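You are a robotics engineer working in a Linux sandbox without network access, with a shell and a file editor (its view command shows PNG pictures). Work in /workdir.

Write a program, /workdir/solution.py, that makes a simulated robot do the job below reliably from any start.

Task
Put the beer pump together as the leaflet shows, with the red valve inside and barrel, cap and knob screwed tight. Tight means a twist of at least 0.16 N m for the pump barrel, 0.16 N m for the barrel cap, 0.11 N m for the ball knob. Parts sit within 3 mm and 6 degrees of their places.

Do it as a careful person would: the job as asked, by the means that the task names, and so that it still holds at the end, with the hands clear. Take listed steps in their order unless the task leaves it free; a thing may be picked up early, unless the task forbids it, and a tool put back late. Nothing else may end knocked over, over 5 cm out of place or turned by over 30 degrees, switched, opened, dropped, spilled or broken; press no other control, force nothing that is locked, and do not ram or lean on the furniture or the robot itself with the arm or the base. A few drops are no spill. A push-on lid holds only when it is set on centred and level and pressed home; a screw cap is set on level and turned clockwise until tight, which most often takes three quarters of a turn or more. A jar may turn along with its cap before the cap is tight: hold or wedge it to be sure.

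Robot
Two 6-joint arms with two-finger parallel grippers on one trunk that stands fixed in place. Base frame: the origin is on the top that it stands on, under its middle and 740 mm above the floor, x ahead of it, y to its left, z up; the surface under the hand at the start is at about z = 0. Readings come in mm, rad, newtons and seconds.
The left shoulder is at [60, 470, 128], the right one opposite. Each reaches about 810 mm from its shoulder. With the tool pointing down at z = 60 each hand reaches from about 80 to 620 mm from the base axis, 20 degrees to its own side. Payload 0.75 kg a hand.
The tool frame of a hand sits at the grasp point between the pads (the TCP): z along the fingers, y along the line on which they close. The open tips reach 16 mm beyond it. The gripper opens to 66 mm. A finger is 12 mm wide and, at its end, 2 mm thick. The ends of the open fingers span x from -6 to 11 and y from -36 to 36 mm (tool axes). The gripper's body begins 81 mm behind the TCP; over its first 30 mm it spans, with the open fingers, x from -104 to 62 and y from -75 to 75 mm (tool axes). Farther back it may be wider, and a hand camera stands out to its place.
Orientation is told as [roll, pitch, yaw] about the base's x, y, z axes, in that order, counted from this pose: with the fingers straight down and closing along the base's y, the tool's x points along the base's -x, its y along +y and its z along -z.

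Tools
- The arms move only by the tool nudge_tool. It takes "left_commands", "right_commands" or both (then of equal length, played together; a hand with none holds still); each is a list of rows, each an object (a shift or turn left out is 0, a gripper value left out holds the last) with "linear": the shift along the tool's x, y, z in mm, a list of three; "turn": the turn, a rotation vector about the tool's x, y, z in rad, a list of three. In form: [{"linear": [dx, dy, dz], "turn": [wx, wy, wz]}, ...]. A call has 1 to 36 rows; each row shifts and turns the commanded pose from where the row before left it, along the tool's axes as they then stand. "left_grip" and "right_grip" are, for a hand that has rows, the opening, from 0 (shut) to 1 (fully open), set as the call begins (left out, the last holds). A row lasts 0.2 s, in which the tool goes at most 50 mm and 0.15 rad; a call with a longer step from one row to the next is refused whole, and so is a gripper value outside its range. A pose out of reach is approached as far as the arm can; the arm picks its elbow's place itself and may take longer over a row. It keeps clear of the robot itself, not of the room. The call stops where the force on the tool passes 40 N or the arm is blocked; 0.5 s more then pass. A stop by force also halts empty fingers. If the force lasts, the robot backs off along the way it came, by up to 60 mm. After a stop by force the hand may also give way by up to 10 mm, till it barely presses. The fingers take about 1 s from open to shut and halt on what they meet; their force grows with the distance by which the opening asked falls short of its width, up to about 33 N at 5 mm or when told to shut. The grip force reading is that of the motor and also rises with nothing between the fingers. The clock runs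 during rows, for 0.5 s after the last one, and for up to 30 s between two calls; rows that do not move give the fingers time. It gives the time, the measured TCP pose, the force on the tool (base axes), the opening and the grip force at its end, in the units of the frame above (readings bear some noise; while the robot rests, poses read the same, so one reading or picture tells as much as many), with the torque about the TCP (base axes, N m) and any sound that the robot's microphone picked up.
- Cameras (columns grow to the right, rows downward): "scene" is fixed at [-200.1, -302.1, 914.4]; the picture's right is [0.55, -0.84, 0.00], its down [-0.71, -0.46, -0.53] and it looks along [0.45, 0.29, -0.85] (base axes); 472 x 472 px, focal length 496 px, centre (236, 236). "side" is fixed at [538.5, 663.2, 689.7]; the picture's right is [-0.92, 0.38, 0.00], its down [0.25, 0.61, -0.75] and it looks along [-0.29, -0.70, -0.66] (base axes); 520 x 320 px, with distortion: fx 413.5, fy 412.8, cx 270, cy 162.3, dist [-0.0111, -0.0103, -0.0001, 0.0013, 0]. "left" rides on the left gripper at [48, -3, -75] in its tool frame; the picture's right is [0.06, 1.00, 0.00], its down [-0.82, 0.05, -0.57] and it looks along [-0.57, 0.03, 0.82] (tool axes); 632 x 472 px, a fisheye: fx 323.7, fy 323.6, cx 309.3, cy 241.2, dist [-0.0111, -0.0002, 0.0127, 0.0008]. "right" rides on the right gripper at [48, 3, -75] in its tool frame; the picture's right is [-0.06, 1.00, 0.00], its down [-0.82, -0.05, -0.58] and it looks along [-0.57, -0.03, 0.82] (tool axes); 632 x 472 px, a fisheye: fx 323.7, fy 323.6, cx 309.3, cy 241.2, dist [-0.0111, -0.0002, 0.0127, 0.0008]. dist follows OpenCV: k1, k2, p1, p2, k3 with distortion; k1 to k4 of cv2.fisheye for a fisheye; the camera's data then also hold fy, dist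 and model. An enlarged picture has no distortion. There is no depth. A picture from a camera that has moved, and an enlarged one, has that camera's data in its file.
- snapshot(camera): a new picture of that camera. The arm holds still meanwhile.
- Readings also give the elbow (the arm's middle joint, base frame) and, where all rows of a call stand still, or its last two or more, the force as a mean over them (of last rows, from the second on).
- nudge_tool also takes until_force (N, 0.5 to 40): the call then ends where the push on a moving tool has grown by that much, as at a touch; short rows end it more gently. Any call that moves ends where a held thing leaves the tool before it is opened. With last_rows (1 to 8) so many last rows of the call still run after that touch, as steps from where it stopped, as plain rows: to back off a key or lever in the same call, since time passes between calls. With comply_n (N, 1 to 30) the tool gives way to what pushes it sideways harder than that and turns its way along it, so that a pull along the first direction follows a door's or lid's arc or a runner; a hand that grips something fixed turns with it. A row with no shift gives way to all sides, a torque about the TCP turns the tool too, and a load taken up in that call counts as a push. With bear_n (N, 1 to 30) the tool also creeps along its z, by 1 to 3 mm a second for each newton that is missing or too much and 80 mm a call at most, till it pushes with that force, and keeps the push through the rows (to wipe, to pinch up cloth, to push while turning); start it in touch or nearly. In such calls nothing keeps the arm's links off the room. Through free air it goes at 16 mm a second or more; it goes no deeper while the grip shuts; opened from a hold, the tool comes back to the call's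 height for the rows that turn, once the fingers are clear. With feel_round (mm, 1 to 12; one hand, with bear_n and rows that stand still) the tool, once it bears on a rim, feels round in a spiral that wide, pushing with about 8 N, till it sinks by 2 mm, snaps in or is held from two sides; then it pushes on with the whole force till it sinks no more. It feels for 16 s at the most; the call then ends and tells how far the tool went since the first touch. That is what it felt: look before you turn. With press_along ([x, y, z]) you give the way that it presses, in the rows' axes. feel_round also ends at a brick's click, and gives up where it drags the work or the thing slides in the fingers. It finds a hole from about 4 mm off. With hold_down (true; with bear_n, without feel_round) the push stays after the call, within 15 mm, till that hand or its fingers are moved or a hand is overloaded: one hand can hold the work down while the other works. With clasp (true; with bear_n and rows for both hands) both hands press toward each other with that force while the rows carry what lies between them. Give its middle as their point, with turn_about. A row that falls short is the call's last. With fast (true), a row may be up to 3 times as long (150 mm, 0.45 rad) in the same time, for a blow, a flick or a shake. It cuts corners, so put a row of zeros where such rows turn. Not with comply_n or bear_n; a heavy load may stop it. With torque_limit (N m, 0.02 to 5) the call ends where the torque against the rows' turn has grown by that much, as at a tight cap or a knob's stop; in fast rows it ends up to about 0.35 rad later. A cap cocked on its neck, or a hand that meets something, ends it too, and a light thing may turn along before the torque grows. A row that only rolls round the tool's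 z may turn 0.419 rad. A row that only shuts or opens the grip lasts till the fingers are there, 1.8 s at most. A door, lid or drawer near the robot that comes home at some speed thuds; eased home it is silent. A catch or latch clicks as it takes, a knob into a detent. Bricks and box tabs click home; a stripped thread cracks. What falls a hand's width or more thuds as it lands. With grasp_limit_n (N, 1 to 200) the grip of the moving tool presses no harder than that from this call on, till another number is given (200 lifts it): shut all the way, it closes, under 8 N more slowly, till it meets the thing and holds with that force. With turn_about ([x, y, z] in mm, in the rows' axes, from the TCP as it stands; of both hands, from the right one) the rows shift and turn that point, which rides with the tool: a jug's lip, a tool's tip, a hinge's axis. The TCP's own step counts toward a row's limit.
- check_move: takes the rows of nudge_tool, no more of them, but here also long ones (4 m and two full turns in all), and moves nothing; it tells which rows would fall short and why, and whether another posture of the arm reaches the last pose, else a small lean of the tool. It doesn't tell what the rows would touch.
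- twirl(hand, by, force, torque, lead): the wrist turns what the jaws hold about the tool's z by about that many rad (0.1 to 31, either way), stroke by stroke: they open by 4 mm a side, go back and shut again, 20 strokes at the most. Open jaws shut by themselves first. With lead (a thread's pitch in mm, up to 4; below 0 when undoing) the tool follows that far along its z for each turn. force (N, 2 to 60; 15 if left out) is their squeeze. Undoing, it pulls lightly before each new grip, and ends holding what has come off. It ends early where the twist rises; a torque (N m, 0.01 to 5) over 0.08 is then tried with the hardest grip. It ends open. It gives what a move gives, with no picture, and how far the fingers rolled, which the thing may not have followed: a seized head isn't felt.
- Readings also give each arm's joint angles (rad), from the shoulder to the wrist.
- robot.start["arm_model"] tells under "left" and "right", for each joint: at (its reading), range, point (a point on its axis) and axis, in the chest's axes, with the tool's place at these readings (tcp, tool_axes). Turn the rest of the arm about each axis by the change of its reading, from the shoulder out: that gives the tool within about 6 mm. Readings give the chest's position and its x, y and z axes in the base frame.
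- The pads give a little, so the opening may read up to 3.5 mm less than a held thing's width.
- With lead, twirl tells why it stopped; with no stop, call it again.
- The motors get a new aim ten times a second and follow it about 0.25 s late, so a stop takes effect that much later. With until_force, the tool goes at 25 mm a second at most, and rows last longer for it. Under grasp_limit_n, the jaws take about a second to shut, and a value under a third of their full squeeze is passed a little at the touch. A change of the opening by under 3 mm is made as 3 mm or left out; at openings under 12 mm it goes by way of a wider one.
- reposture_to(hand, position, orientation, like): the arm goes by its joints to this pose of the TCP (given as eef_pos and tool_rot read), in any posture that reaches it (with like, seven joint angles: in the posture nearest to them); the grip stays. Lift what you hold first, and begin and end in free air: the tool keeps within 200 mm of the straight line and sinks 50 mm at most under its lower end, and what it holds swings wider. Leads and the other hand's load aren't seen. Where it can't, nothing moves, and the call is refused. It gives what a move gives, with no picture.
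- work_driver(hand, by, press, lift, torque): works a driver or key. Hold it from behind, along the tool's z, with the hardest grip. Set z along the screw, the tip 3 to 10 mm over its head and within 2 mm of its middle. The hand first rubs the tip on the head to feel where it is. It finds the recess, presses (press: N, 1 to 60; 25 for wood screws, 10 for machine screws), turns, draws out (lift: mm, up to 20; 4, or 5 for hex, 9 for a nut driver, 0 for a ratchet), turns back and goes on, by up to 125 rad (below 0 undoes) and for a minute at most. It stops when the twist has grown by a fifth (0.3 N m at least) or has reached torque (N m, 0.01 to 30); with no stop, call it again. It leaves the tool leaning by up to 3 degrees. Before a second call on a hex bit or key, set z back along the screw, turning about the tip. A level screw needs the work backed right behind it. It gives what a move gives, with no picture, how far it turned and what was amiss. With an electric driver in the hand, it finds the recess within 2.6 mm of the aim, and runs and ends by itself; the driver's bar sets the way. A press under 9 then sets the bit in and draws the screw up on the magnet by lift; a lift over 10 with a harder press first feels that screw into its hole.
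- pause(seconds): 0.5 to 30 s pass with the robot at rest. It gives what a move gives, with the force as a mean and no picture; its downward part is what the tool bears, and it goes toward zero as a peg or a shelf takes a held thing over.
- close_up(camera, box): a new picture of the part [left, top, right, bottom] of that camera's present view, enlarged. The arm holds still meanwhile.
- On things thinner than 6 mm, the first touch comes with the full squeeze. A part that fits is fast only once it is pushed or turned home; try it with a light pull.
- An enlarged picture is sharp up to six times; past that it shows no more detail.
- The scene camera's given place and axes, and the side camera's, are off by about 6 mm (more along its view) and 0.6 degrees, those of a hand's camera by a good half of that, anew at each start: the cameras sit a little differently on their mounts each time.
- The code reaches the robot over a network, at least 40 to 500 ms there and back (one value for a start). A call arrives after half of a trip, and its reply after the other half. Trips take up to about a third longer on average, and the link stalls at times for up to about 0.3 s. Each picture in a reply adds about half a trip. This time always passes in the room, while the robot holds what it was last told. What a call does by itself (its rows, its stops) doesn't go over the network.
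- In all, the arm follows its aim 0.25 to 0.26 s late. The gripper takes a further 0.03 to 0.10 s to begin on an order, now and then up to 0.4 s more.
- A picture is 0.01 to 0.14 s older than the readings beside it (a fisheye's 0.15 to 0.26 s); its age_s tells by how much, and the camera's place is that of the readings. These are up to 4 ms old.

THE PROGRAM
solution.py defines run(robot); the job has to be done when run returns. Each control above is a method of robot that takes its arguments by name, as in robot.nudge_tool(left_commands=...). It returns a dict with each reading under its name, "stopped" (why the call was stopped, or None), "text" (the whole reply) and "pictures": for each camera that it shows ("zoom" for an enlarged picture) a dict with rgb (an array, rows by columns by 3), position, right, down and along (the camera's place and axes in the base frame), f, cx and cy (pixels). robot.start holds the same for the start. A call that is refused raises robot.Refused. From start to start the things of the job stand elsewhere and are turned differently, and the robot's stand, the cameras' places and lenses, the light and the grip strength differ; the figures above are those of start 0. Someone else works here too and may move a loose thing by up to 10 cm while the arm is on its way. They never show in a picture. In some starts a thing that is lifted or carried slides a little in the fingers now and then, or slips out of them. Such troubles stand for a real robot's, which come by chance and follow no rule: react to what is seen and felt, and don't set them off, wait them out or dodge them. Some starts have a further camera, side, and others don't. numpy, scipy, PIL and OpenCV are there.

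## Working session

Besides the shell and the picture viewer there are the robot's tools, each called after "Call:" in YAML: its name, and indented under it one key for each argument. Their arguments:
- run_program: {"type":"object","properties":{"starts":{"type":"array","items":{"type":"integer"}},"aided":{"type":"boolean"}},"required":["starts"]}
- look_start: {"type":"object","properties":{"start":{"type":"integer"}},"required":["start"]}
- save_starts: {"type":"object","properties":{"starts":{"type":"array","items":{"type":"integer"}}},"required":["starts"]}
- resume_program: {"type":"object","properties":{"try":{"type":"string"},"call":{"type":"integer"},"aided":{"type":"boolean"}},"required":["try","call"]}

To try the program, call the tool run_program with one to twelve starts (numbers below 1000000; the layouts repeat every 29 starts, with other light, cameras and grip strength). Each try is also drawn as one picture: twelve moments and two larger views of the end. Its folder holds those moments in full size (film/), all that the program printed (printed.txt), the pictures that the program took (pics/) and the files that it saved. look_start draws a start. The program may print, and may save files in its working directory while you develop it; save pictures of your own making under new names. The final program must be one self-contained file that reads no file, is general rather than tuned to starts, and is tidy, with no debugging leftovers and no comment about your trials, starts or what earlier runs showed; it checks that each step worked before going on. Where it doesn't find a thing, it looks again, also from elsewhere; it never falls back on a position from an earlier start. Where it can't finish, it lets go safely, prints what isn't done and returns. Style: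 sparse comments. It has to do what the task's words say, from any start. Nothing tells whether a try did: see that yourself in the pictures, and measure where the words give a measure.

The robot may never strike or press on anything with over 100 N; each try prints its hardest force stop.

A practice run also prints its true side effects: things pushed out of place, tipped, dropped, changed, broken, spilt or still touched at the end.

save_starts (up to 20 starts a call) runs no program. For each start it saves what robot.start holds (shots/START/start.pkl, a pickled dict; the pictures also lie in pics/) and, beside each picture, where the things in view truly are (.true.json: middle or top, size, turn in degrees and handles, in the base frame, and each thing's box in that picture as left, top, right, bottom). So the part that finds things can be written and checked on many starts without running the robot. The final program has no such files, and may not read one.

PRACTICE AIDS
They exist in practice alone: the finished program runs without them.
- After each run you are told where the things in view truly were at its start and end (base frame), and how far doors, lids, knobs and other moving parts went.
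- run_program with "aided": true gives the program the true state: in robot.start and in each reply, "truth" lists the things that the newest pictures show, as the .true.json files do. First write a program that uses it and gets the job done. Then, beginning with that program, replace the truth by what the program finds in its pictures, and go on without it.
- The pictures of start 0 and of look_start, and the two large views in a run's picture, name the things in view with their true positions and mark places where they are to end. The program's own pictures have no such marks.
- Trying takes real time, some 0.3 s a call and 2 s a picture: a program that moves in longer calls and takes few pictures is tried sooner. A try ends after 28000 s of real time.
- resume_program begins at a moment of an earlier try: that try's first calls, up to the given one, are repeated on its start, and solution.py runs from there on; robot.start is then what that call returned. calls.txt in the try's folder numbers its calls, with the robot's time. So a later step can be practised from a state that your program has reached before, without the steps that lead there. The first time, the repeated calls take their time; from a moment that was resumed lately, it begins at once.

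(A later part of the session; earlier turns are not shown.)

```bash
cd /workdir && sed -n '1560,2026p' solution.py
```

```text
        part.pose = arm.pose @ arm.held.pose
        for gap, rest in ((gap, rest) for gap in (0, 4, 10) for rest in part.rests):
            X, worth = self.bare_spots(part, rest)
            for spot in X[np.argsort(self.rng.uniform(0, 0.2, len(X)) - worth)[:40]]:
                faces = [face.moved(gap * UP) for face in self.all_ways(part, rest, spot)]
                if self.take(arm, arm.held, faces):
                    return self.place(arm, faces, insist=True)
        raise Trouble("there is no room to set the %s down" % part.name)


# ---------------------------------------------------------------- putting the pump together

# How far the wrist rolls either way, and the places tried when a part doesn't go in (mm).
STROKE = 2.8
NEARBY = [vec(0, 0, 0)] * 2 + [1.6 * heading(a) for a in (0, 2.1, 4.2)]
# The push while screwing (N), and the highest that a seated part may seem to sit (mm).
PUSH, SEATED = 7.0, 3.6


class Job(Handling):
    def __init__(self, robot):
        super().__init__(robot)
        self.top, self.helper = self.arms
        self.stand, self.is_on = None, False
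        # How much too high a part's rise may read; each thread that a part comes to rest on tells it anew.
        self.overread = 2.3

    @property
    def todo(self):
        return self.parts[2:]

    def seat_of(self, part):
        return self.body.pose.moved(part.seat.height * UP)

    def get_ready(self):
        for view in self.overviews[:2]:
            self.scan(view, [self.body])
        self.survey([self.body])
        if self.doubt:
            self.calibrate(5, 190)
            self.review_leaflet()
            self.look_at_leaflet()
        self.survey(self.parts)

    # ---- where to work

    def sweep(self, part, pose):
        """Balls that cover the upper hand while it screws the part onto a pump body at that pose."""
        grip, seat = Grip(part, part.holds[0]), pose.moved((part.seat.height + 3) * UP)
        Q = self.top.postures([face @ grip.pose.inv() for face in spun(seat, ALL_ROUND[::2])])
        X, radii = self.top.balls(Q[np.isfinite(Q).all(1)], width=grip.opening, load=False)
        return np.c_[X.reshape(-1, 3), np.tile(radii, len(X))]

    def steadying(self, part, pose, skip=()):
        """How the helper holds the pump against the twist on this part: by the rod, the barrel or a wing."""
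        body, take = self.body, None
        self.reserved = self.sweep(part, pose)
        if part is not self.barrel:
            hold, slants = ((234, 8, 4), (1.3, 1.4, 1.5)) if part is self.knob else ((135, 38, 2), (1.0, 1.15, 1.3, 1.45))
            take = best_of(self.take(self.helper, Grip(body, hold, s * slant), spun(pose, ALL_ROUND), skip, 0)
                           for slant in slants for s in (1, -1))
        if not take and part is not self.knob:
            wings = [Grip(body, (0, 16, 0), -s * slant, Pose([0, s * 54, 35], about(2, np.pi / 2)))
                     for slant in (0.8, 0.9, 1.0, 1.1, 1.2) for s in (1, -1)]
            take = best_of(self.take(self.helper, grip, [pose], skip, 0) for grip in wings)
        self.reserved = self.reserved[:0]
        return take

    def suits(self, pose):
        """How well both hands can work on a pump that stands there; None if they can't."""
        turn = bearing(pose.p - shoulder(self.top.hand))
        Q = self.top.postures([Pose(pose.p + z * UP, tool_axes(turn)) for z in (100, 190, 290, 350)])
        if leeway(Q).min() < 0.08:
            return None
        Q = np.concatenate([Q + (0, 0, 0, 0, 0, a) for a in np.linspace(-STROKE, STROKE, 9)])
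        if self.top.room(Q[np.arange(len(Q)) % 4 > 0], (self.body, self.helper), load=False).min() < 15:
            return None
        holds = [self.steadying(part, pose, tuple(self.todo[:k + 1])) for k, part in enumerate(self.todo) if part.seat.pitch]
        return np.mean([hold.score for hold in holds]) if all(holds) else None

    def plan_stand(self):
        """Which hand works from above, and where the pump body is to stand for that."""
        body, X, plans = self.body, spots(20), []
        free, others = self.free_radius(X, (body,)), self.obstacles((body,))
        for self.top, self.helper in (self.arms, self.arms[::-1]):
            take = self.take_body()
            worth = np.minimum(free - 85, 25) / 40 - np.linalg.norm(X - (230, 140 * SIDE[self.top.hand], 0), axis=1) / 150
            worth += 0.6 * any(self.direct(part) for part in self.todo if part is self.plunger)
            poses = [Pose(X[k], about(2, yaw) @ body.pose.R) for k in np.argsort(-worth)[:40] if take and free[k] > 62
                     for yaw in (0, 0.4, -0.4)]
            found = []
            for pose in poses:
                balls = body.placed(pose)
                clear = np.all(cdist(balls[:, :3], others[:, :3]) - balls[:, 3:] - others[:, 3] > 15)
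                score = clear and self.take(self.top, take.grip, [pose @ body.pose.inv() @ take.face]) and self.suits(pose)
                if score:
                    found.append((score + worth[np.argmin(cdist([pose.p], X))] + 0.3 * take.score, take, pose))
                if len(found) > 5:
                    break
            plans += found
        return max(plans, key=lambda plan: plan[0])[1:] if plans else None

    def take_body(self):
        for slant in (0, 0.2, 0.4, 0.8, 1.1):
            grips = [Grip(self.body, self.body.holds[0], s * slant) for s in (1, -1)]
            take = best_of(self.take(self.top, grip, self.faces(self.body, self.body.pose)) for grip in grips)
            if take:
                return take
        return None

    def stand_body(self):
        for _ in range(5):
            self.survey([self.body] + self.todo)
            plan = self.plan_stand()
            if not plan:
                self.move_aside(vec(230, 140 * np.sign(self.body.pose.p[1] + 0.1), 0))
                continue
            take, pose = plan
            self.top, self.helper = take.arm, self.other(take.arm)
            if self.pick(take):
                self.place(self.top, [pose])
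                self.calibrate(4, 60)
                self.stand = self.body.pose
                return
        raise Trouble("the pump body can't be stood where both hands reach it")

    def move_aside(self, place, keep=None):
        """Moves the loose part that lies nearest to a place away from it."""
        for part in sorted((p for p in self.todo if p is not keep), key=lambda p: norm((p.middle() - place)[:2])):
            plan = self.plan_shift(part, part.rest_of(part.pose), lambda pose: min(norm((pose.p - place)[:2]) - 200, 0) / 20)
            if plan:
                return self.shift(*plan)
        raise Trouble("nothing can be moved out of the way")

    # ---- getting a part into the upper hand

    def direct(self, part, pose=None):
        """The take from which the part can go straight onto the pump."""
        return self.take(self.top, Grip(part, part.holds[0]), self.faces(part, pose or part.pose))

    def shift(self, take, faces):
        if self.pick(take):
            self.place(take.arm, faces)

    def plan_fetch(self, part):
        """A shift that stands the part up for the upper hand, or else lays it where that is easier."""
        def ready(pose):
            take = self.direct(part, pose)
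            return take.score if take else -9

        return (self.plan_shift(part, part.rests[0], ready)
                or self.plan_shift(part, part.rests[1], lambda pose: -norm((pose.p - (300, 0, 0))[:2]) / 150))

    def fetch(self, part):
        for _ in range(8):
            self.survey([self.body] + self.todo)
            take = self.direct(part)
            plan = not take and self.plan_fetch(part)
            if plan:
                self.shift(*plan)
            elif not take:
                self.move_aside(part.middle(), part)
            elif self.pick(take):
                return
        raise Trouble("the %s can't be picked up" % part.name)

    # ---- setting it on

    def over(self, part):
        """The tool pose that seats the held part, with the wrist wound back if it is to be screwed."""
        arm, seat = self.top, part.seat
        tools = [face @ arm.held.pose.inv() for face in spun(self.seat_of(part), ALL_ROUND)]
        Q = np.stack([arm.postures([tool.moved(h * UP) for tool in tools]) for h in (0, part.hover / 2, part.hover)], 1)
        free = leeway(Q).min(1)
        ok = np.nonzero(free > 0.055)[0]
        if not len(ok):
            raise Trouble("the %s arm can't reach over the pump" % arm.hand)
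        room = arm.room(Q[ok].reshape(-1, 6), (self.body,), load=False).reshape(len(ok), -1).min(1)
        roll = np.abs(Q[ok, 0, 5] - (STROKE * SIDE[arm.hand] if seat.pitch else arm.q[5]))
        return tools[ok[np.argmax(np.minimum(room, 25) / 25 + np.minimum(free[ok], 0.2) - 0.1 * roll)]]

    def line_up(self, part):
        """Measures the held part and the top of the pump in one picture. Tells whether the pump is there."""
        arm, body = self.top, self.body
        upper = body.placed()[body.balls[:, 2] > part.seat.height + part.seat.hidden - 70]
        view = arm.close_up(np.r_[part.placed(arm.pose @ arm.held.pose), upper], 6)
        self.inspect_held(arm, view)
        view = view.behind(part.placed(arm.pose @ arm.held.pose))
        F = fit(view, body.shape, body.pose, (4, 4, 0.8, 0.002, 0.002, 0.05), 9)
        if F.share > 0.42:
            body.pose = body.laid(F.pose)
        return F.share > 0.42 or F.shown < 0.1

    def rise(self, part):
        """How far the held part is above its seat."""
        self.rest()
        return (self.top.pose @ self.top.held.pose).p[2] - part.seat.height

    def lower(self, part, spot, entry, *stages):
        """Lowers the part in stages, making up for the drift along the arm. Tells whether it wasn't held up."""
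        arm, seat, end = self.top, part.seat, self.top.held.pose.p
        out = unit((spot - shoulder(arm.hand)) * (1, 1, 0))
        tool = arm.pose.moved((spot - arm.pose(end)) * UP)
        for height in (entry + 9, entry + 4) + stages:
            touch = {"until_force": 14.0} if self.rise(part) > height + 30 else {}
            arm.line(tool.moved(height * UP), 4, learn=0, **touch)
            if self.rise(part) > max(height + 4.2, seat.start + (self.overread + 2.2 if seat.pitch else 6)):
                return False
            if height > (seat.start + 5 if seat.pitch else entry):
                tool = tool.moved(0.7 * out * (out @ (spot - arm.pose(end))))
        return True

    def bring_over(self, part):
        """A long part first stops beside the pump, to be seen if it has slid down in the fingers."""
        arm, height = self.top, part.hover * UP
        above = self.over(part).moved(height)
        beside = arm.solve(above.moved(70 * unit((shoulder(arm.hand) - above.p) * (1, 1, 0))))
        if part.length > 100 and beside is not None and arm.room([beside])[0] > 15:
            arm.go(beside)
            self.inspect_held(arm)
        arm.go(self.over(part).moved(height))

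    def enter(self, part, entry, *stages):
        """Lines the part up over a tight fit and lowers it through; tries nearby if it is held up."""
        arm = self.top
        for miss in NEARBY:
            if not self.line_up(part) and not self.helper.steadies and entry + HOVER == part.hover:
                self.spot(arm.snapshot(), self.body)
                raise Trouble("the pump isn't where it stood")
            if arm.held.tilt > 0.15:
                break
            if part is self.knob and not self.helper.steadies:
                self.steady(part)
                self.line_up(part)
            goal = self.seat_of(part).moved(miss)
            tool = matched(arm.pose, arm.held.pose, goal)
            arm.line(tool.moved((entry + 15) * UP), 8)
            arm.settle(tool.moved((entry + 14) * UP), 0.5, arm.held.pose.p)
            arm.check_hold()
            if self.lower(part, goal.p, entry, *stages):
                return
            self.lift(part, entry + HOVER)
        self.lift(part, part.hover)
        raise Trouble("the %s doesn't go on" % part.name)

    def lift(self, part, rise):
        self.top.line(self.top.pose.moved(max(rise - self.rise(part), 0) * UP), 8, learn=0)
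        self.top.check_hold()

    def set_on(self, part):
        self.park(self.helper)
        self.bring_over(part)
        for rises in part.seat.fits:
            self.enter(part, *rises)
        self.is_on = True
        if part.seat.pitch:
            self.overread = max(self.rise(part) - part.seat.start, 0)

    # ---- screwing it tight

    def steady(self, part):
        take = self.steadying(part, self.body.pose)
        if take:
            self.helper.go(take.grip.backed(take.tool), grip=take.grip.opening)
            if self.close_on(self.helper, take.grip, take.tool):
                self.helper.steadies = take.grip

    def ease_off(self):
        """Ends the push. The pump may have slid meanwhile, and the hand with it."""
        arm = self.top
        arm.press(0)
        self.rest()
        slide = ((arm.pose @ arm.held.pose).p - self.body.pose.p) * (1, 1, 0)
        self.body.pose = self.body.pose.moved(unit(slide) * max(norm(slide) - 3, 0))

    def regrip(self, part, rise, higher=0.0, width=0.0):
        """Winds the wrist back for a new stroke on the part, which is that far above its seat."""
        arm, grip = self.top, self.top.held
        self.ease_off()
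        arm.grip(grip.opening)
        arm.roll(-STROKE - arm.rolled, 0.4)
        grip.pose, now = Grip(part, part.holds[0]).pose, self.seat_of(part).moved(rise * UP)
        arm.settle(matched(arm.pose, grip.pose, now.moved(higher * UP)), 0.6)
        grip.pose = Pose(arm.pose.inv()(now.p) * (0, 0, 1), grip.pose.R)
        arm.grip(width)
        arm.check_hold()

    def screw(self, part):
        """Turns the part stroke by stroke till the twist says that it is tight."""
        arm, seat = self.top, part.seat
        if not self.helper.steadies:
            self.steady(part)
        lead, rise, turned = seat.pitch / (2 * np.pi), self.rise(part), 0.0
        due, first = seat.start / lead, min(rise, seat.start)
        for _ in range(int(due / 4) + 9):
            if arm.rolled > STROKE - 0.5 or arm.held.tilt > 0.05:
                self.regrip(part, rise)
            arm.press(PUSH * (1.3 if turned > due + 6 else 1))
            before = arm.rolled
            stopped = arm.roll(STROKE - before, 0.16 if turned < 0.6 * due else 0.08, torque_limit=seat.twist)
            turned += arm.rolled - before
            # The pads creep down as they turn, so the part is no lower than its pitch says.
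            rise = max(self.rise(part), first - turned * lead - 0.5, -0.5)
            if stopped and rise > 2.5 and turned < 0.6 * due:
                self.free_up(part)
            elif (stopped or turned > due + 3) and (self.tighten_knob if part is self.knob else self.tighten)(part, rise):
                return self.ease_off()
        raise Trouble("the %s doesn't get tight" % part.name)

    def twist_on(self, push, step, count, enough):
        """Twists on in small steps and tells what the part has stood, to which the wrist's friction adds 0.05 N m."""
        arm, twists = self.top, []
        arm.press(push)
        while len(twists) < count and max(twists, default=0) < enough:
            arm.roll(step, step)
            twists.append(arm.twist)
        half = np.ones(count // 2)
        return twists[-1] if twists[-1] >= enough else np.convolve(twists, half, "valid").max() / len(half)

    def free_up(self, part):
        """A part that binds too early sits askew on its thread, and is turned back a little."""
        if self.twist_on(PUSH, 0.025, 6, 0.3) > part.seat.twist:
            self.top.roll(-min(self.top.rolled + STROKE, 1.5), 0.1)

    def tighten(self, part, rise):
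        if self.top.rolled > STROKE - 0.6:
            self.regrip(part, rise)
        return self.twist_on(PUSH, 0.025, 10, 0.38) > 0.27

    def tighten_knob(self, part, rise):
        """The thin rod slips in the helper's fingers, so the fingertips bear on the ball till the piston holds too."""
        arm = self.top
        self.regrip(part, rise, 29, 26)
        arm.press(12)
        arm.press(30)
        arm.grip(0)
        for push, step, count, wanted in (33, 0.05, 16, 0.19), (35, 0.05, 16, 0.19), (33, 0.15, 8, 0.17):
            twist = self.twist_on(push, step, count, 0.32)
            if arm.width < 20 or twist < 0.125:
                break
            if twist > wanted:
                return True
        self.regrip(part, rise)
        return False

    # ---- checking

    def release(self):
        for arm in self.top, self.helper:
            if arm.held or arm.steadies:
                self.let_go(arm, arm.held or arm.steadies)

    def measure(self, part):
        """From the side: how far above its seat the part sits on the pump. None if it isn't there."""
        seat = self.seat_of(part)
        balls = part.placed(seat)
        balls = balls[balls[:, 2] > part.seat.height + part.seat.hidden]
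        part.pose, shape = seat, part.shape.above(part.seat.hidden - 0.5)
        self.park(self.top)
        Q = self.lookouts(self.helper, balls[:, :3].mean(0), 140, 220, (0.2, 1.2), 1500)
        rises = []
        for q in [q for q in tour(Q, self.helper.q, 5) if self.helper.route(q)][:3] if len(Q) else ():
            self.helper.go(q)
            view = self.helper.close_up(balls, 12)
            F = max((fit(view, shape, seat.moved(h * UP), (3, 3, 4, 0.02, 0.02, 0.01), 7) for h in (0, 5, 10)),
                    key=lambda F: F.share)
            if F.share > 0.5 and F.shown > 0.4:
                rises.append(F.pose.p[2] - seat.p[2])
                if rises[0] < SEATED:
                    break
        if not rises:
            part.lose()
            return None
        part.pose = seat.moved(np.median(rises) * UP)
        return np.median(rises)

    def take_again(self, part):
        """Grips a part that is on the pump already; takes it off if it hasn't gone on as far as it should."""
        arm = self.top
        self.park(self.helper)
        take = self.take(arm, Grip(part, part.holds[0]), self.faces(part, part.pose), (self.body,))
        if take:
            arm.go(take.grip.backed(take.tool), grip=take.grip.opening)
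        if not take or not self.grasp(arm, take.grip, take.face):
            raise Trouble("the %s can't be gripped on the pump" % part.name)
        if self.rise(part) > part.seat.start + 2.8:
            self.is_on = False
            self.lift(part, part.hover)

    def mount(self, part):
        if not self.is_on:
            self.fetch(part)
        elif part.seat.pitch or part.pose.p[2] > part.seat.height + SEATED:
            self.take_again(part)
        if not self.is_on:
            self.set_on(part)
        if part.seat.pitch:
            self.screw(part)
        part.pose = self.seat_of(part)
        self.release()
        rise = self.measure(part)
        if rise is None or rise > SEATED:
            raise Trouble("the %s doesn't sit in its place" % part.name)
        self.body.take_on(part)
        self.parts.remove(part)
        self.is_on = False
        print("The %s is in place." % part.name)

    # ---- the whole job

    def stand_clear(self):
        """Lets go of everything without dropping it, and draws both hands back."""
        self.ceiling, self.reserved = 0, self.reserved[:0]
        if self.is_on and self.top.held:
            self.top.press(0)
            self.top.held.part.pose = self.top.pose @ self.top.held.pose
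            self.release()
        for arm in self.arms:
            if arm.steadies:
                self.let_go(arm, arm.steadies)
        for arm in self.arms:
            if arm.held:
                self.put_down(arm)
        for arm in sorted(self.arms, key=lambda arm: -arm.pose.p[2]):
            self.park(arm)

    def take_stock(self):
        """After trouble: finds the pump again, and whether the part in hand has stayed on it."""
        self.stand_clear()
        if not self.stand:
            return
        part, suspect = self.todo[0], self.is_on
        if self.is_on:
            part.lose()
        self.survey([self.body])
        self.calibrate(2, 60)
        if suspect or (not part.pose and norm((part.last_seen - self.body.pose.p)[:2]) < 60):
            self.is_on = self.measure(part) is not None

    def work(self):
        self.get_ready()
        moved = not self.stand or np.abs(offset(self.body.pose, self.stand) / (20, 20, 20, 1, 1, 0.3)).max() > 1
        if not self.is_on and moved and not (self.stand and self.suits(self.body.pose)):
            self.stand_body()
        while self.todo:
            self.mount(self.todo[0])


def attempt(step):
    try:
        step()
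        return True
    except Exception as trouble:
        print("Trouble: %s." % trouble)
        return False


def run(robot):
    job, troubles = Job(robot), []
    while job.todo and troubles.count(len(job.todo)) < 4:
        if not ((not troubles or attempt(job.take_stock)) and attempt(job.work)):
            troubles.append(len(job.todo))
    for _ in range(3):
        if attempt(job.stand_clear):
            break
    for part in job.todo:
        print("Not done: the %s isn't fitted." % part.name)
```

Call:
run_program:
  starts: [5815,5817,5819,5823,5824,5826,5800,5801,5802,5805,5806,5809]

```text
start 5815: the program ran to its end; ended at 1755 s after 760 calls; force stops 0; side effects: none; picture: runs/051_start5815/film.png
truly, at the start (base frame, mm): check valve middle [175.0, 208.0, 12.0], turned 67.0 degrees; pump plunger middle [126.0, 206.0, 88.0], turned -168.0 degrees; pump barrel middle [378.0, -102.0, 21.0], turned -100.0 degrees; barrel cap middle [400.0, -252.0, 12.0], turned 51.0 degrees; ball knob middle [260.0, -71.0, 17.0], turned -53.0 degrees; beer pump body middle [243.0, 100.0, 42.0], turned -90.0 degrees; leaflet middle [592.0, 204.0, 133.0], turned -103.0 degrees; drying block middle [265.0, 345.0, 9.0], turned -90.0 degrees; folded tea towel middle [610.0, -390.0, 8.0], turned -78.0 degrees
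truly, at the end (base frame, mm): check valve middle [253.0, 128.0, 83.0], turned -48.0 degrees; pump plunger middle [253.0, 128.0, 182.0], turned 135.0 degrees; pump barrel middle [253.0, 129.0, 137.0], turned -1.0 degrees; barrel cap middle [253.0, 129.0, 202.0], turned 132.0 degrees; ball knob middle [253.0, 128.0, 282.0], turned -7.0 degrees; drying block middle [265.0, 345.0, 9.0], turned -90.0 degrees; beer pump body middle [236.0, 133.0, 42.0], turned -107.0 degrees
The check valve is in place.
The pump barrel is in place.
The pump plunger is in place.
The barrel cap is in place.
The ball knob is in place.

start 5817: the program ran to its end; ended at 1531 s after 745 calls; force stops 0; side effects: none; picture: runs/051_start5817/film.png
truly, at the start (base frame, mm): check valve middle [256.0, 377.0, 12.0], turned -143.0 degrees; pump plunger middle [456.0, 155.0, 88.0], turned 66.0 degrees; pump barrel middle [379.0, -308.0, 21.0], turned -35.0 degrees; barrel cap middle [438.0, -66.0, 12.0], turned 23.0 degrees; ball knob middle [136.0, -293.0, 17.0], turned -161.0 degrees; beer pump body middle [293.0, 50.0, 42.0], turned -90.0 degrees; drying block middle [315.0, 295.0, 9.0], turned -90.0 degrees; leaflet middle [611.0, 89.0, 133.0], turned -93.0 degrees
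truly, at the end (base frame, mm): check valve middle [228.0, 114.0, 83.0], turned 157.0 degrees; pump plunger middle [228.0, 115.0, 182.0], turned -44.0 degrees; pump barrel middle [228.0, 114.0, 137.0], turned 20.0 degrees; barrel cap middle [228.0, 114.0, 202.0], turned -119.0 degrees; ball knob middle [228.0, 115.0, 282.0], turned -62.0 degrees; drying block middle [315.0, 295.0, 9.0], turned -90.0 degrees; beer pump body middle [212.0, 108.0, 42.0], turned -70.0 degrees
The check valve is in place.
The pump barrel is in place.
The pump plunger is in place.
The barrel cap is in place.
The ball knob is in place.

start 5819: the program ran to its end; ended at 1542 s after 753 calls; force stops 0; side effects: none; picture: runs/051_start5819/film.png
truly, at the start (base frame, mm): check valve middle [159.0, -140.0, 12.0], turned -7.0 degrees; pump plunger middle [126.0, 257.0, 88.0], turned -55.0 degrees; pump barrel middle [216.0, -18.0, 21.0], turned 87.0 degrees; barrel cap middle [338.0, -316.0, 12.0], turned 135.0 degrees; ball knob middle [282.0, -184.0, 17.0], turned 70.0 degrees; beer pump body middle [293.0, -50.0, 42.0], turned -90.0 degrees; drying block middle [315.0, 195.0, 9.0], turned -90.0 degrees; leaflet middle [654.0, -92.0, 133.0], turned -99.0 degrees
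truly, at the end (base frame, mm): check valve middle [178.0, 157.0, 83.0], turned -39.0 degrees; pump plunger middle [178.0, 158.0, 182.0], turned 55.0 degrees; pump barrel middle [178.0, 158.0, 137.0], turned -84.0 degrees; barrel cap middle [178.0, 158.0, 202.0], turned 22.0 degrees; ball knob middle [178.0, 158.0, 282.0], turned 23.0 degrees; beer pump body middle [163.0, 151.0, 42.0], turned -68.0 degrees; drying block middle [315.0, 195.0, 9.0], turned -90.0 degrees
The check valve is in place.
The pump barrel is in place.
The pump plunger is in place.
The barrel cap is in place.
The ball knob is in place.

start 5823: the program ran to its end; ended at 1472 s after 783 calls; force stops 1, the hardest at 40 N; side effects: none; picture: runs/051_start5823/film.png
truly, at the start (base frame, mm): check valve middle [292.0, 313.0, 12.0], turned -162.0 degrees; pump plunger middle [122.0, 180.0, 88.0], turned -71.0 degrees; pump barrel middle [473.0, -276.0, 21.0], turned 96.0 degrees; barrel cap middle [158.0, -192.0, 12.0], turned 128.0 degrees; ball knob middle [275.0, -207.0, 17.0], turned 87.0 degrees; beer pump body middle [293.0, -50.0, 42.0], turned -90.0 degrees; leaflet middle [540.0, 40.0, 133.0], turned -94.0 degrees; drying block middle [315.0, 195.0, 9.0], turned -90.0 degrees
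truly, at the end (base frame, mm): check valve middle [188.0, 75.0, 83.0], turned 137.0 degrees; pump plunger middle [188.0, 75.0, 182.0], turned 113.0 degrees; pump barrel middle [188.0, 76.0, 137.0], turned 132.0 degrees; barrel cap middle [188.0, 76.0, 202.0], turned -55.0 degrees; ball knob middle [188.0, 75.0, 282.0], turned 168.0 degrees; drying block middle [315.0, 195.0, 9.0], turned -90.0 degrees; beer pump body middle [172.0, 71.0, 42.0], turned -76.0 degrees
The check valve is in place.
The pump barrel is in place.
The pump plunger is in place.
The barrel cap is in place.
The ball knob is in place.

start 5824: the program ran to its end; ended at 1279 s after 679 calls; force stops 0; side effects: none; picture: runs/051_start5824/film.png
truly, at the start (base frame, mm): check valve middle [127.0, 170.0, 12.0], turned -126.0 degrees; pump plunger middle [146.0, 65.0, 88.0], turned 40.0 degrees; pump barrel middle [353.0, -225.0, 21.0], turned -47.0 degrees; barrel cap middle [203.0, -44.0, 12.0], turned 0.0 degrees; ball knob middle [60.0, -144.0, 17.0], turned 172.0 degrees; beer pump body middle [243.0, 100.0, 42.0], turned -90.0 degrees; leaflet middle [525.0, 151.0, 133.0], turned -108.0 degrees; drying block middle [265.0, 345.0, 9.0], turned -90.0 degrees
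truly, at the end (base frame, mm): check valve middle [240.0, 125.0, 83.0], turned -172.0 degrees; pump plunger middle [239.0, 125.0, 182.0], turned -32.0 degrees; pump barrel middle [240.0, 126.0, 137.0], turned 16.0 degrees; barrel cap middle [240.0, 126.0, 202.0], turned 48.0 degrees; ball knob middle [239.0, 125.0, 282.0], turned 131.0 degrees; drying block middle [265.0, 345.0, 9.0], turned -90.0 degrees; beer pump body middle [224.0, 131.0, 42.0], turned -108.0 degrees
The check valve is in place.
The pump barrel is in place.
The pump plunger is in place.
The barrel cap is in place.
The ball knob is in place.

start 5826: the program ran to its end; ended at 1434 s after 723 calls; force stops 0; side effects: none; picture: runs/051_start5826/film.png
truly, at the start (base frame, mm): check valve middle [291.0, 220.0, 12.0], turned 171.0 degrees; pump plunger middle [177.0, 225.0, 88.0], turned 29.0 degrees; pump barrel middle [272.0, -75.0, 21.0], turned -105.0 degrees; barrel cap middle [259.0, -263.0, 12.0], turned -141.0 degrees; ball knob middle [429.0, -186.0, 17.0], turned 178.0 degrees; beer pump body middle [243.0, 100.0, 42.0], turned -90.0 degrees; leaflet middle [488.0, 187.0, 133.0], turned -107.0 degrees; drying block middle [265.0, 345.0, 9.0], turned -90.0 degrees
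truly, at the end (base frame, mm): check valve middle [184.0, 119.0, 83.0], turned 125.0 degrees; pump plunger middle [184.0, 120.0, 182.0], turned -10.0 degrees; pump barrel middle [184.0, 119.0, 137.0], turned 150.0 degrees; barrel cap middle [184.0, 119.0, 202.0], turned 95.0 degrees; ball knob middle [184.0, 120.0, 282.0], turned -6.0 degrees; drying block middle [265.0, 345.0, 9.0], turned -90.0 degrees; beer pump body middle [167.0, 114.0, 42.0], turned -74.0 degrees; leaflet middle [488.0, 187.0, 133.0], turned -107.0 degrees
The check valve is in place.
The pump barrel is in place.
The pump plunger is in place.
The barrel cap is in place.
The ball knob is in place.

start 5800: the program ran to its end; ended at 1400 s after 752 calls; force stops 0; side effects: none; picture: runs/051_start5800/film.png
truly, at the start (base frame, mm): check valve middle [416.0, 99.0, 12.0], turned 15.0 degrees; pump plunger middle [447.0, 149.0, 88.0], turned 139.0 degrees; pump barrel middle [433.0, -95.0, 21.0], turned -46.0 degrees; barrel cap middle [92.0, -149.0, 12.0], turned -48.0 degrees; ball knob middle [155.0, 29.0, 17.0], turned -99.0 degrees; beer pump body middle [293.0, 50.0, 42.0], turned -90.0 degrees; drying block middle [315.0, 295.0, 9.0], turned -90.0 degrees; leaflet middle [634.0, 70.0, 133.0], turned -94.0 degrees
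truly, at the end (base frame, mm): check valve middle [211.0, 140.0, 83.0], turned -36.0 degrees; pump plunger middle [211.0, 140.0, 182.0], turned 111.0 degrees; pump barrel middle [211.0, 140.0, 137.0], turned -67.0 degrees; barrel cap middle [211.0, 140.0, 202.0], turned 133.0 degrees; ball knob middle [211.0, 140.0, 282.0], turned -78.0 degrees; drying block middle [315.0, 295.0, 9.0], turned -90.0 degrees; beer pump body middle [194.0, 137.0, 42.0], turned -78.0 degrees
The check valve is in place.
Trouble: the pump barrel slipped out of the fingers.
The pump barrel is in place.
The pump plunger is in place.
The barrel cap is in place.
The ball knob is in place.

start 5801: the program ran to its end; ended at 1414 s after 724 calls; force stops 0; side effects: none; picture: runs/051_start5801/film.png
truly, at the start (base frame, mm): check valve middle [444.0, 344.0, 12.0], turned -128.0 degrees; pump plunger middle [395.0, 124.0, 88.0], turned -75.0 degrees; pump barrel middle [326.0, -335.0, 21.0], turned 41.0 degrees; barrel cap middle [293.0, -168.0, 12.0], turned -126.0 degrees; ball knob middle [458.0, -177.0, 17.0], turned -21.0 degrees; beer pump body middle [243.0, 0.0, 42.0], turned -90.0 degrees; leaflet middle [582.0, 102.0, 133.0], turned -93.0 degrees; drying block middle [265.0, 245.0, 9.0], turned -90.0 degrees; folded tea towel middle [610.0, -490.0, 8.0], turned -78.0 degrees
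truly, at the end (base frame, mm): check valve middle [174.0, 79.0, 83.0], turned 147.0 degrees; pump plunger middle [173.0, 79.0, 182.0], turned 175.0 degrees; pump barrel middle [173.0, 79.0, 137.0], turned -29.0 degrees; barrel cap middle [173.0, 79.0, 202.0], turned -33.0 degrees; ball knob middle [173.0, 79.0, 282.0], turned 170.0 degrees; drying block middle [265.0, 245.0, 9.0], turned -90.0 degrees; beer pump body middle [156.0, 79.0, 42.0], turned -90.0 degrees
The check valve is in place.
The pump barrel is in place.
The pump plunger is in place.
The barrel cap is in place.
The ball knob is in place.

start 5802: the program ran to its end; ended at 1382 s after 711 calls; force stops 0; side effects: none; picture: runs/051_start5802/film.png
truly, at the start (base frame, mm): check valve middle [349.0, 303.0, 12.0], turned 172.0 degrees; pump plunger middle [192.0, 117.0, 88.0], turned -103.0 degrees; pump barrel middle [414.0, -311.0, 21.0], turned -166.0 degrees; barrel cap middle [227.0, -182.0, 12.0], turned 122.0 degrees; ball knob middle [268.0, -254.0, 17.0], turned 82.0 degrees; leaflet middle [507.0, 62.0, 133.0], turned -97.0 degrees; beer pump body middle [243.0, 0.0, 42.0], turned -90.0 degrees; drying block middle [265.0, 245.0, 9.0], turned -90.0 degrees
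truly, at the end (base frame, mm): check valve middle [69.0, 180.0, 83.0], turned 100.0 degrees; pump plunger middle [69.0, 180.0, 182.0], turned 100.0 degrees; pump barrel middle [69.0, 180.0, 137.0], turned 70.0 degrees; barrel cap middle [69.0, 180.0, 202.0], turned -113.0 degrees; ball knob middle [69.0, 179.0, 282.0], turned 116.0 degrees; beer pump body middle [53.0, 174.0, 42.0], turned -71.0 degrees; drying block middle [265.0, 245.0, 9.0], turned -90.0 degrees
The check valve is in place.
The pump barrel is in place.
The pump plunger is in place.
The barrel cap is in place.
The ball knob is in place.

start 5805: the program ran to its end; ended at 1531 s after 759 calls; force stops 0; side effects: none; picture: runs/051_start5805/film.png
truly, at the start (base frame, mm): check valve middle [339.0, -17.0, 12.0], turned -106.0 degrees; pump plunger middle [150.0, 289.0, 88.0], turned 157.0 degrees; pump barrel middle [399.0, -155.0, 21.0], turned -31.0 degrees; barrel cap middle [171.0, -183.0, 12.0], turned 108.0 degrees; ball knob middle [301.0, -305.0, 17.0], turned 29.0 degrees; beer pump body middle [243.0, 0.0, 42.0], turned -90.0 degrees; drying block middle [265.0, 245.0, 9.0], turned -90.0 degrees; leaflet middle [589.0, -28.0, 133.0], turned -88.0 degrees; folded tea towel middle [610.0, -490.0, 8.0], turned -78.0 degrees
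truly, at the end (base frame, mm): check valve middle [134.0, 141.0, 83.0], turned -133.0 degrees; pump plunger middle [134.0, 141.0, 182.0], turned -62.0 degrees; pump barrel middle [133.0, 141.0, 137.0], turned -27.0 degrees; barrel cap middle [133.0, 141.0, 202.0], turned -163.0 degrees; ball knob middle [134.0, 141.0, 282.0], turned 26.0 degrees; drying block middle [265.0, 245.0, 9.0], turned -90.0 degrees; beer pump body middle [117.0, 135.0, 42.0], turned -70.0 degrees
The check valve is in place.
The pump barrel is in place.
The pump plunger is in place.
The barrel cap is in place.
The ball knob is in place.

start 5806: the program ran to its end; ended at 1594 s after 784 calls; force stops 0; side effects: none; picture: runs/051_start5806/film.png
truly, at the start (base frame, mm): check valve middle [143.0, 113.0, 12.0], turned 65.0 degrees; pump plunger middle [332.0, 173.0, 88.0], turned 43.0 degrees; pump barrel middle [251.0, -180.0, 21.0], turned -173.0 degrees; barrel cap middle [540.0, -162.0, 12.0], turned -96.0 degrees; ball knob middle [183.0, 36.0, 17.0], turned 156.0 degrees; beer pump body middle [293.0, 50.0, 42.0], turned -90.0 degrees; drying block middle [315.0, 295.0, 9.0], turned -90.0 degrees; leaflet middle [603.0, 122.0, 133.0], turned -104.0 degrees
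truly, at the end (base frame, mm): check valve middle [220.0, 162.0, 83.0], turned 17.0 degrees; pump plunger middle [219.0, 162.0, 182.0], turned -159.0 degrees; pump barrel middle [220.0, 163.0, 137.0], turned 84.0 degrees; barrel cap middle [220.0, 163.0, 202.0], turned 71.0 degrees; ball knob middle [219.0, 162.0, 282.0], turned 43.0 degrees; beer pump body middle [203.0, 165.0, 42.0], turned -97.0 degrees; drying block middle [315.0, 295.0, 9.0], turned -90.0 degrees
The check valve is in place.
The pump barrel is in place.
The pump plunger is in place.
The barrel cap is in place.
The ball knob is in place.

start 5809: the program ran to its end; ended at 1524 s after 737 calls; force stops 0; side effects: none; picture: runs/051_start5809/film.png
truly, at the start (base frame, mm): check valve middle [197.0, 130.0, 12.0], turned 164.0 degrees; pump plunger middle [117.0, 245.0, 88.0], turned 144.0 degrees; pump barrel middle [424.0, 15.0, 21.0], turned 41.0 degrees; barrel cap middle [433.0, -184.0, 12.0], turned -168.0 degrees; ball knob middle [243.0, -78.0, 17.0], turned -174.0 degrees; beer pump body middle [293.0, 50.0, 42.0], turned -90.0 degrees; drying block middle [315.0, 295.0, 9.0], turned -90.0 degrees; leaflet middle [637.0, 151.0, 133.0], turned -89.0 degrees
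truly, at the end (base frame, mm): check valve middle [298.0, 112.0, 83.0], turned 136.0 degrees; pump plunger middle [298.0, 112.0, 182.0], turned -36.0 degrees; pump barrel middle [298.0, 112.0, 137.0], turned -98.0 degrees; barrel cap middle [298.0, 112.0, 202.0], turned 33.0 degrees; ball knob middle [298.0, 112.0, 282.0], turned -151.0 degrees; drying block middle [315.0, 295.0, 9.0], turned -90.0 degrees; beer pump body middle [281.0, 110.0, 42.0], turned -81.0 degrees
The check valve is in place.
The pump barrel is in place.
The pump plunger is in place.
The barrel cap is in place.
The ball knob is in place.
```

View /workdir/runs/051_start5800/film.png

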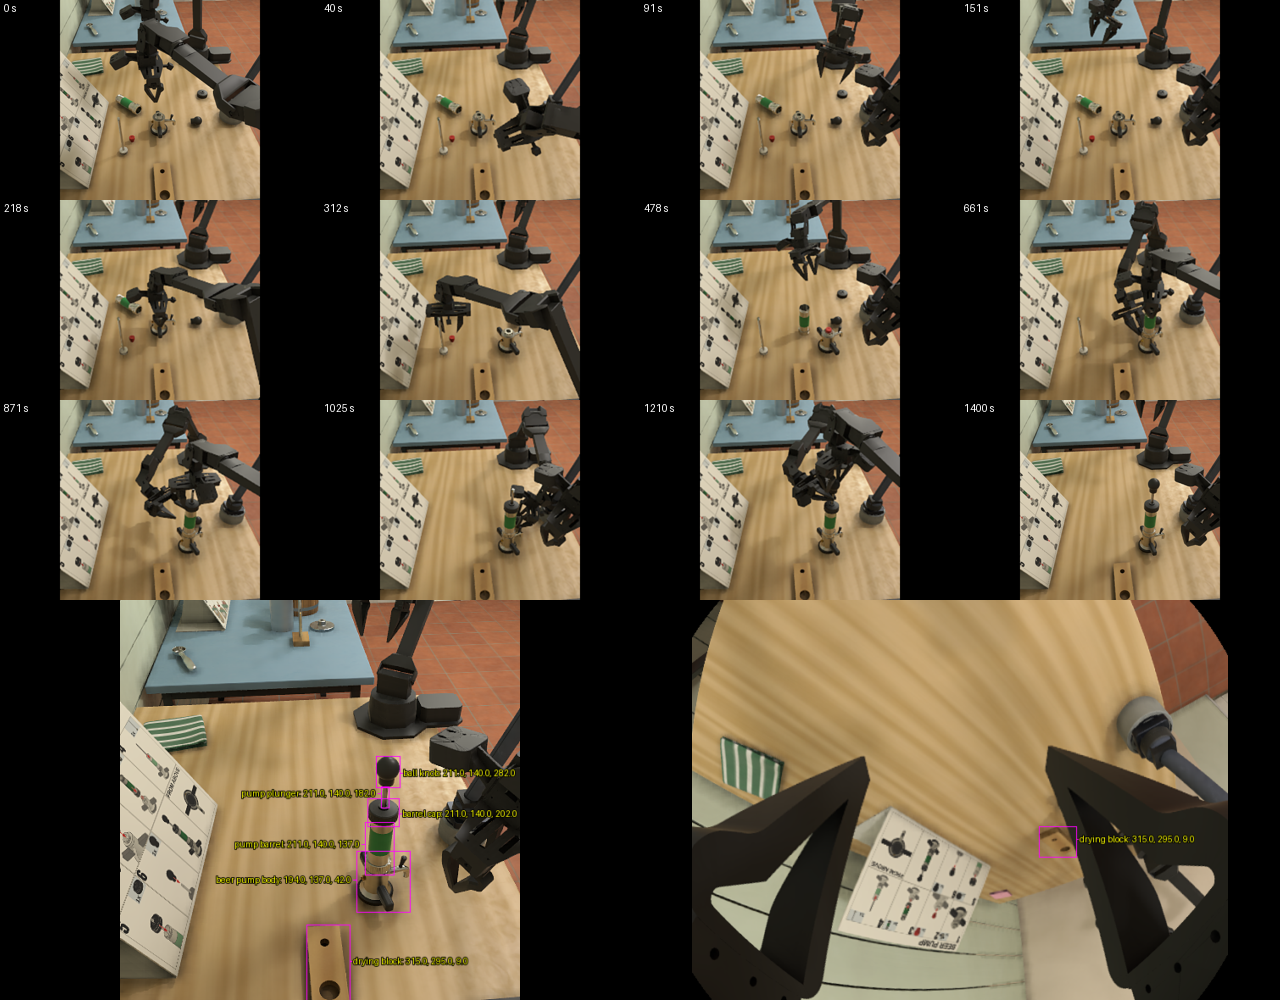

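View /workdir/runs/051_start5823/film.png

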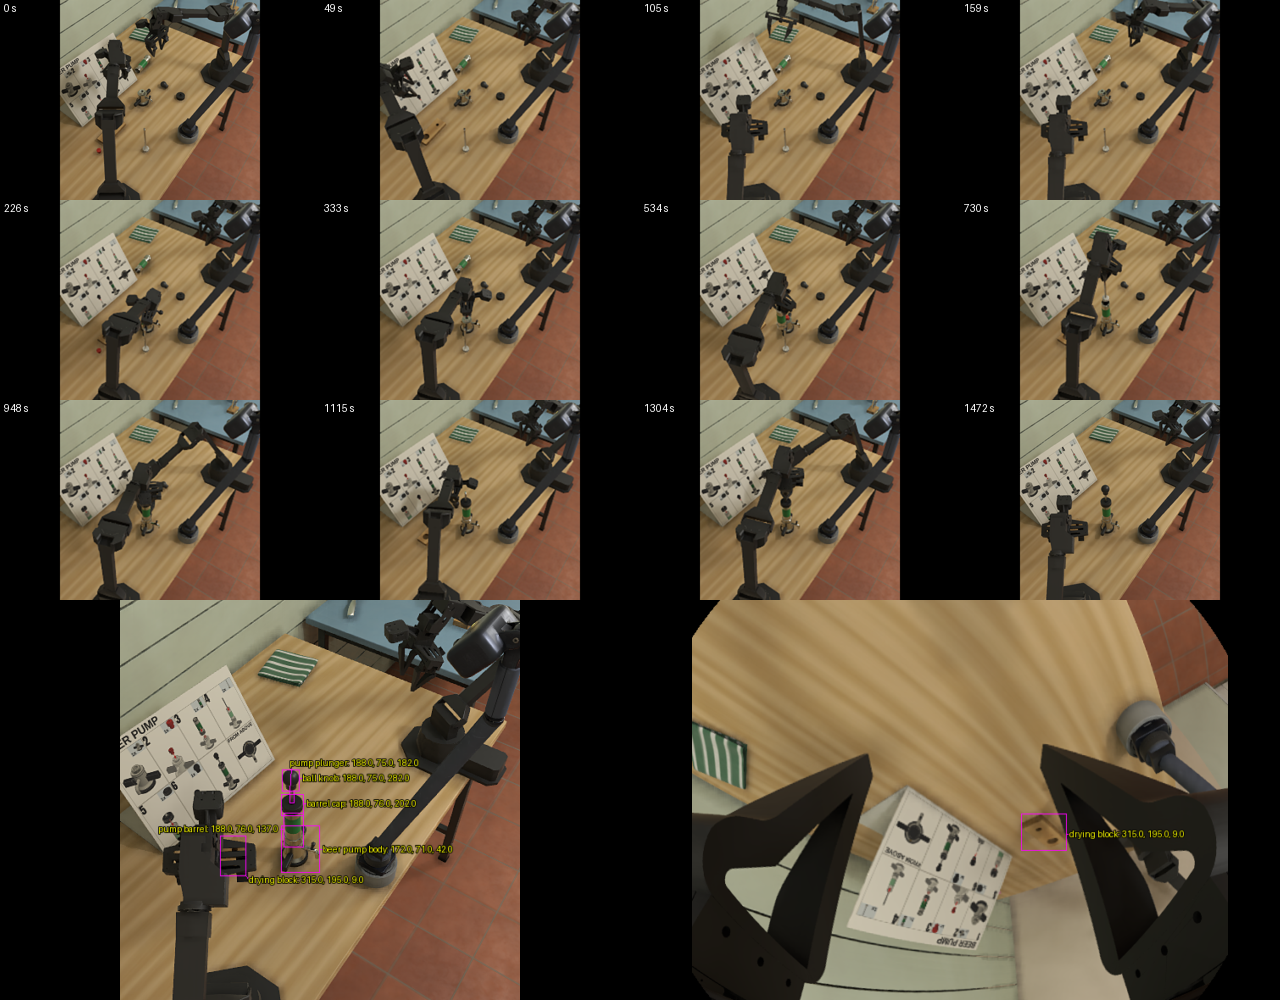

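```bash
cd /workdir && cmp solution.py runs/051_start5800/solution.py && cmp solution.py runs/050_start2903/solution.py && echo "same file in both batches"; grep -l -E 'Trouble|Not done' runs/05[01]_*/printed.txt; ls runs/051_start5800/pics | grep png | sed -n '1,200p' | tr '\n' ' '; echo; grep -n -B12 -A6 'slipped out' solution.py
```

```text
same file in both batches
runs/051_start5800/printed.txt
000_left.png 000_right.png 000_scene.png 000_side.png 001_zoom.png 007_left.png 008_zoom.png 013_zoom.png 017_zoom.png 021_zoom.png 025_zoom.png 030_right.png 031_zoom.png 036_zoom.png 040_zoom.png 044_zoom.png 049_zoom.png 054_left.png 055_zoom.png 057_zoom.png 063_right.png 064_zoom.png 070_left.png 071_zoom.png 073_zoom.png 074_zoom.png 080_right.png 081_zoom.png 086_zoom.png 105_zoom.png 117_zoom.png 120_zoom.png 124_zoom.png 127_zoom.png 132_zoom.png 135_zoom.png 139_zoom.png 142_zoom.png 147_zoom.png 167_zoom.png 194_zoom.png 197_zoom.png 209_zoom.png 223_zoom.png 243_zoom.png 247_zoom.png 251_zoom.png 254_zoom.png 258_right.png 259_zoom.png 263_zoom.png 275_zoom.png 278_zoom.png 385_zoom.png 389_zoom.png 405_zoom.png 408_zoom.png 428_zoom.png 432_zoom.png 446_zoom.png 458_zoom.png 470_zoom.png 487_zoom.png 584_zoom.png 588_zoom.png 602_zoom.png 616_zoom.png 627_zoom.png 638_zoom.png 808_zoom.png 
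894-            self.rebase()
895-            reply = self.follow(path, 36.0, None if self.held else grip, learn=0.85)
896-            self.check_hold()
897-            miss = offset(self.pose, self.pose_at(goal))
898-            if not reply["stopped"] and max(norm(miss[:3]), 120 * norm(miss[3:])) < tolerance:
899-                return
900-        raise Trouble("the %s arm doesn't get there" % self.hand)
901-
902-    def check_hold(self):
903-        if self.held and self.width < min(0.5 * self.held.width, self.held.width - 6.5):
904-            part, self.held = self.held.part, None
905-            part.lose(self.pose.p)
906:            raise Trouble("the %s slipped out of the fingers" % part.name)
907-
908-    def grip(self, width):
909-        opening = width > self.width
910-        self.command([self.aim], width)
911-        self.world.rest()
912-        if opening:
```

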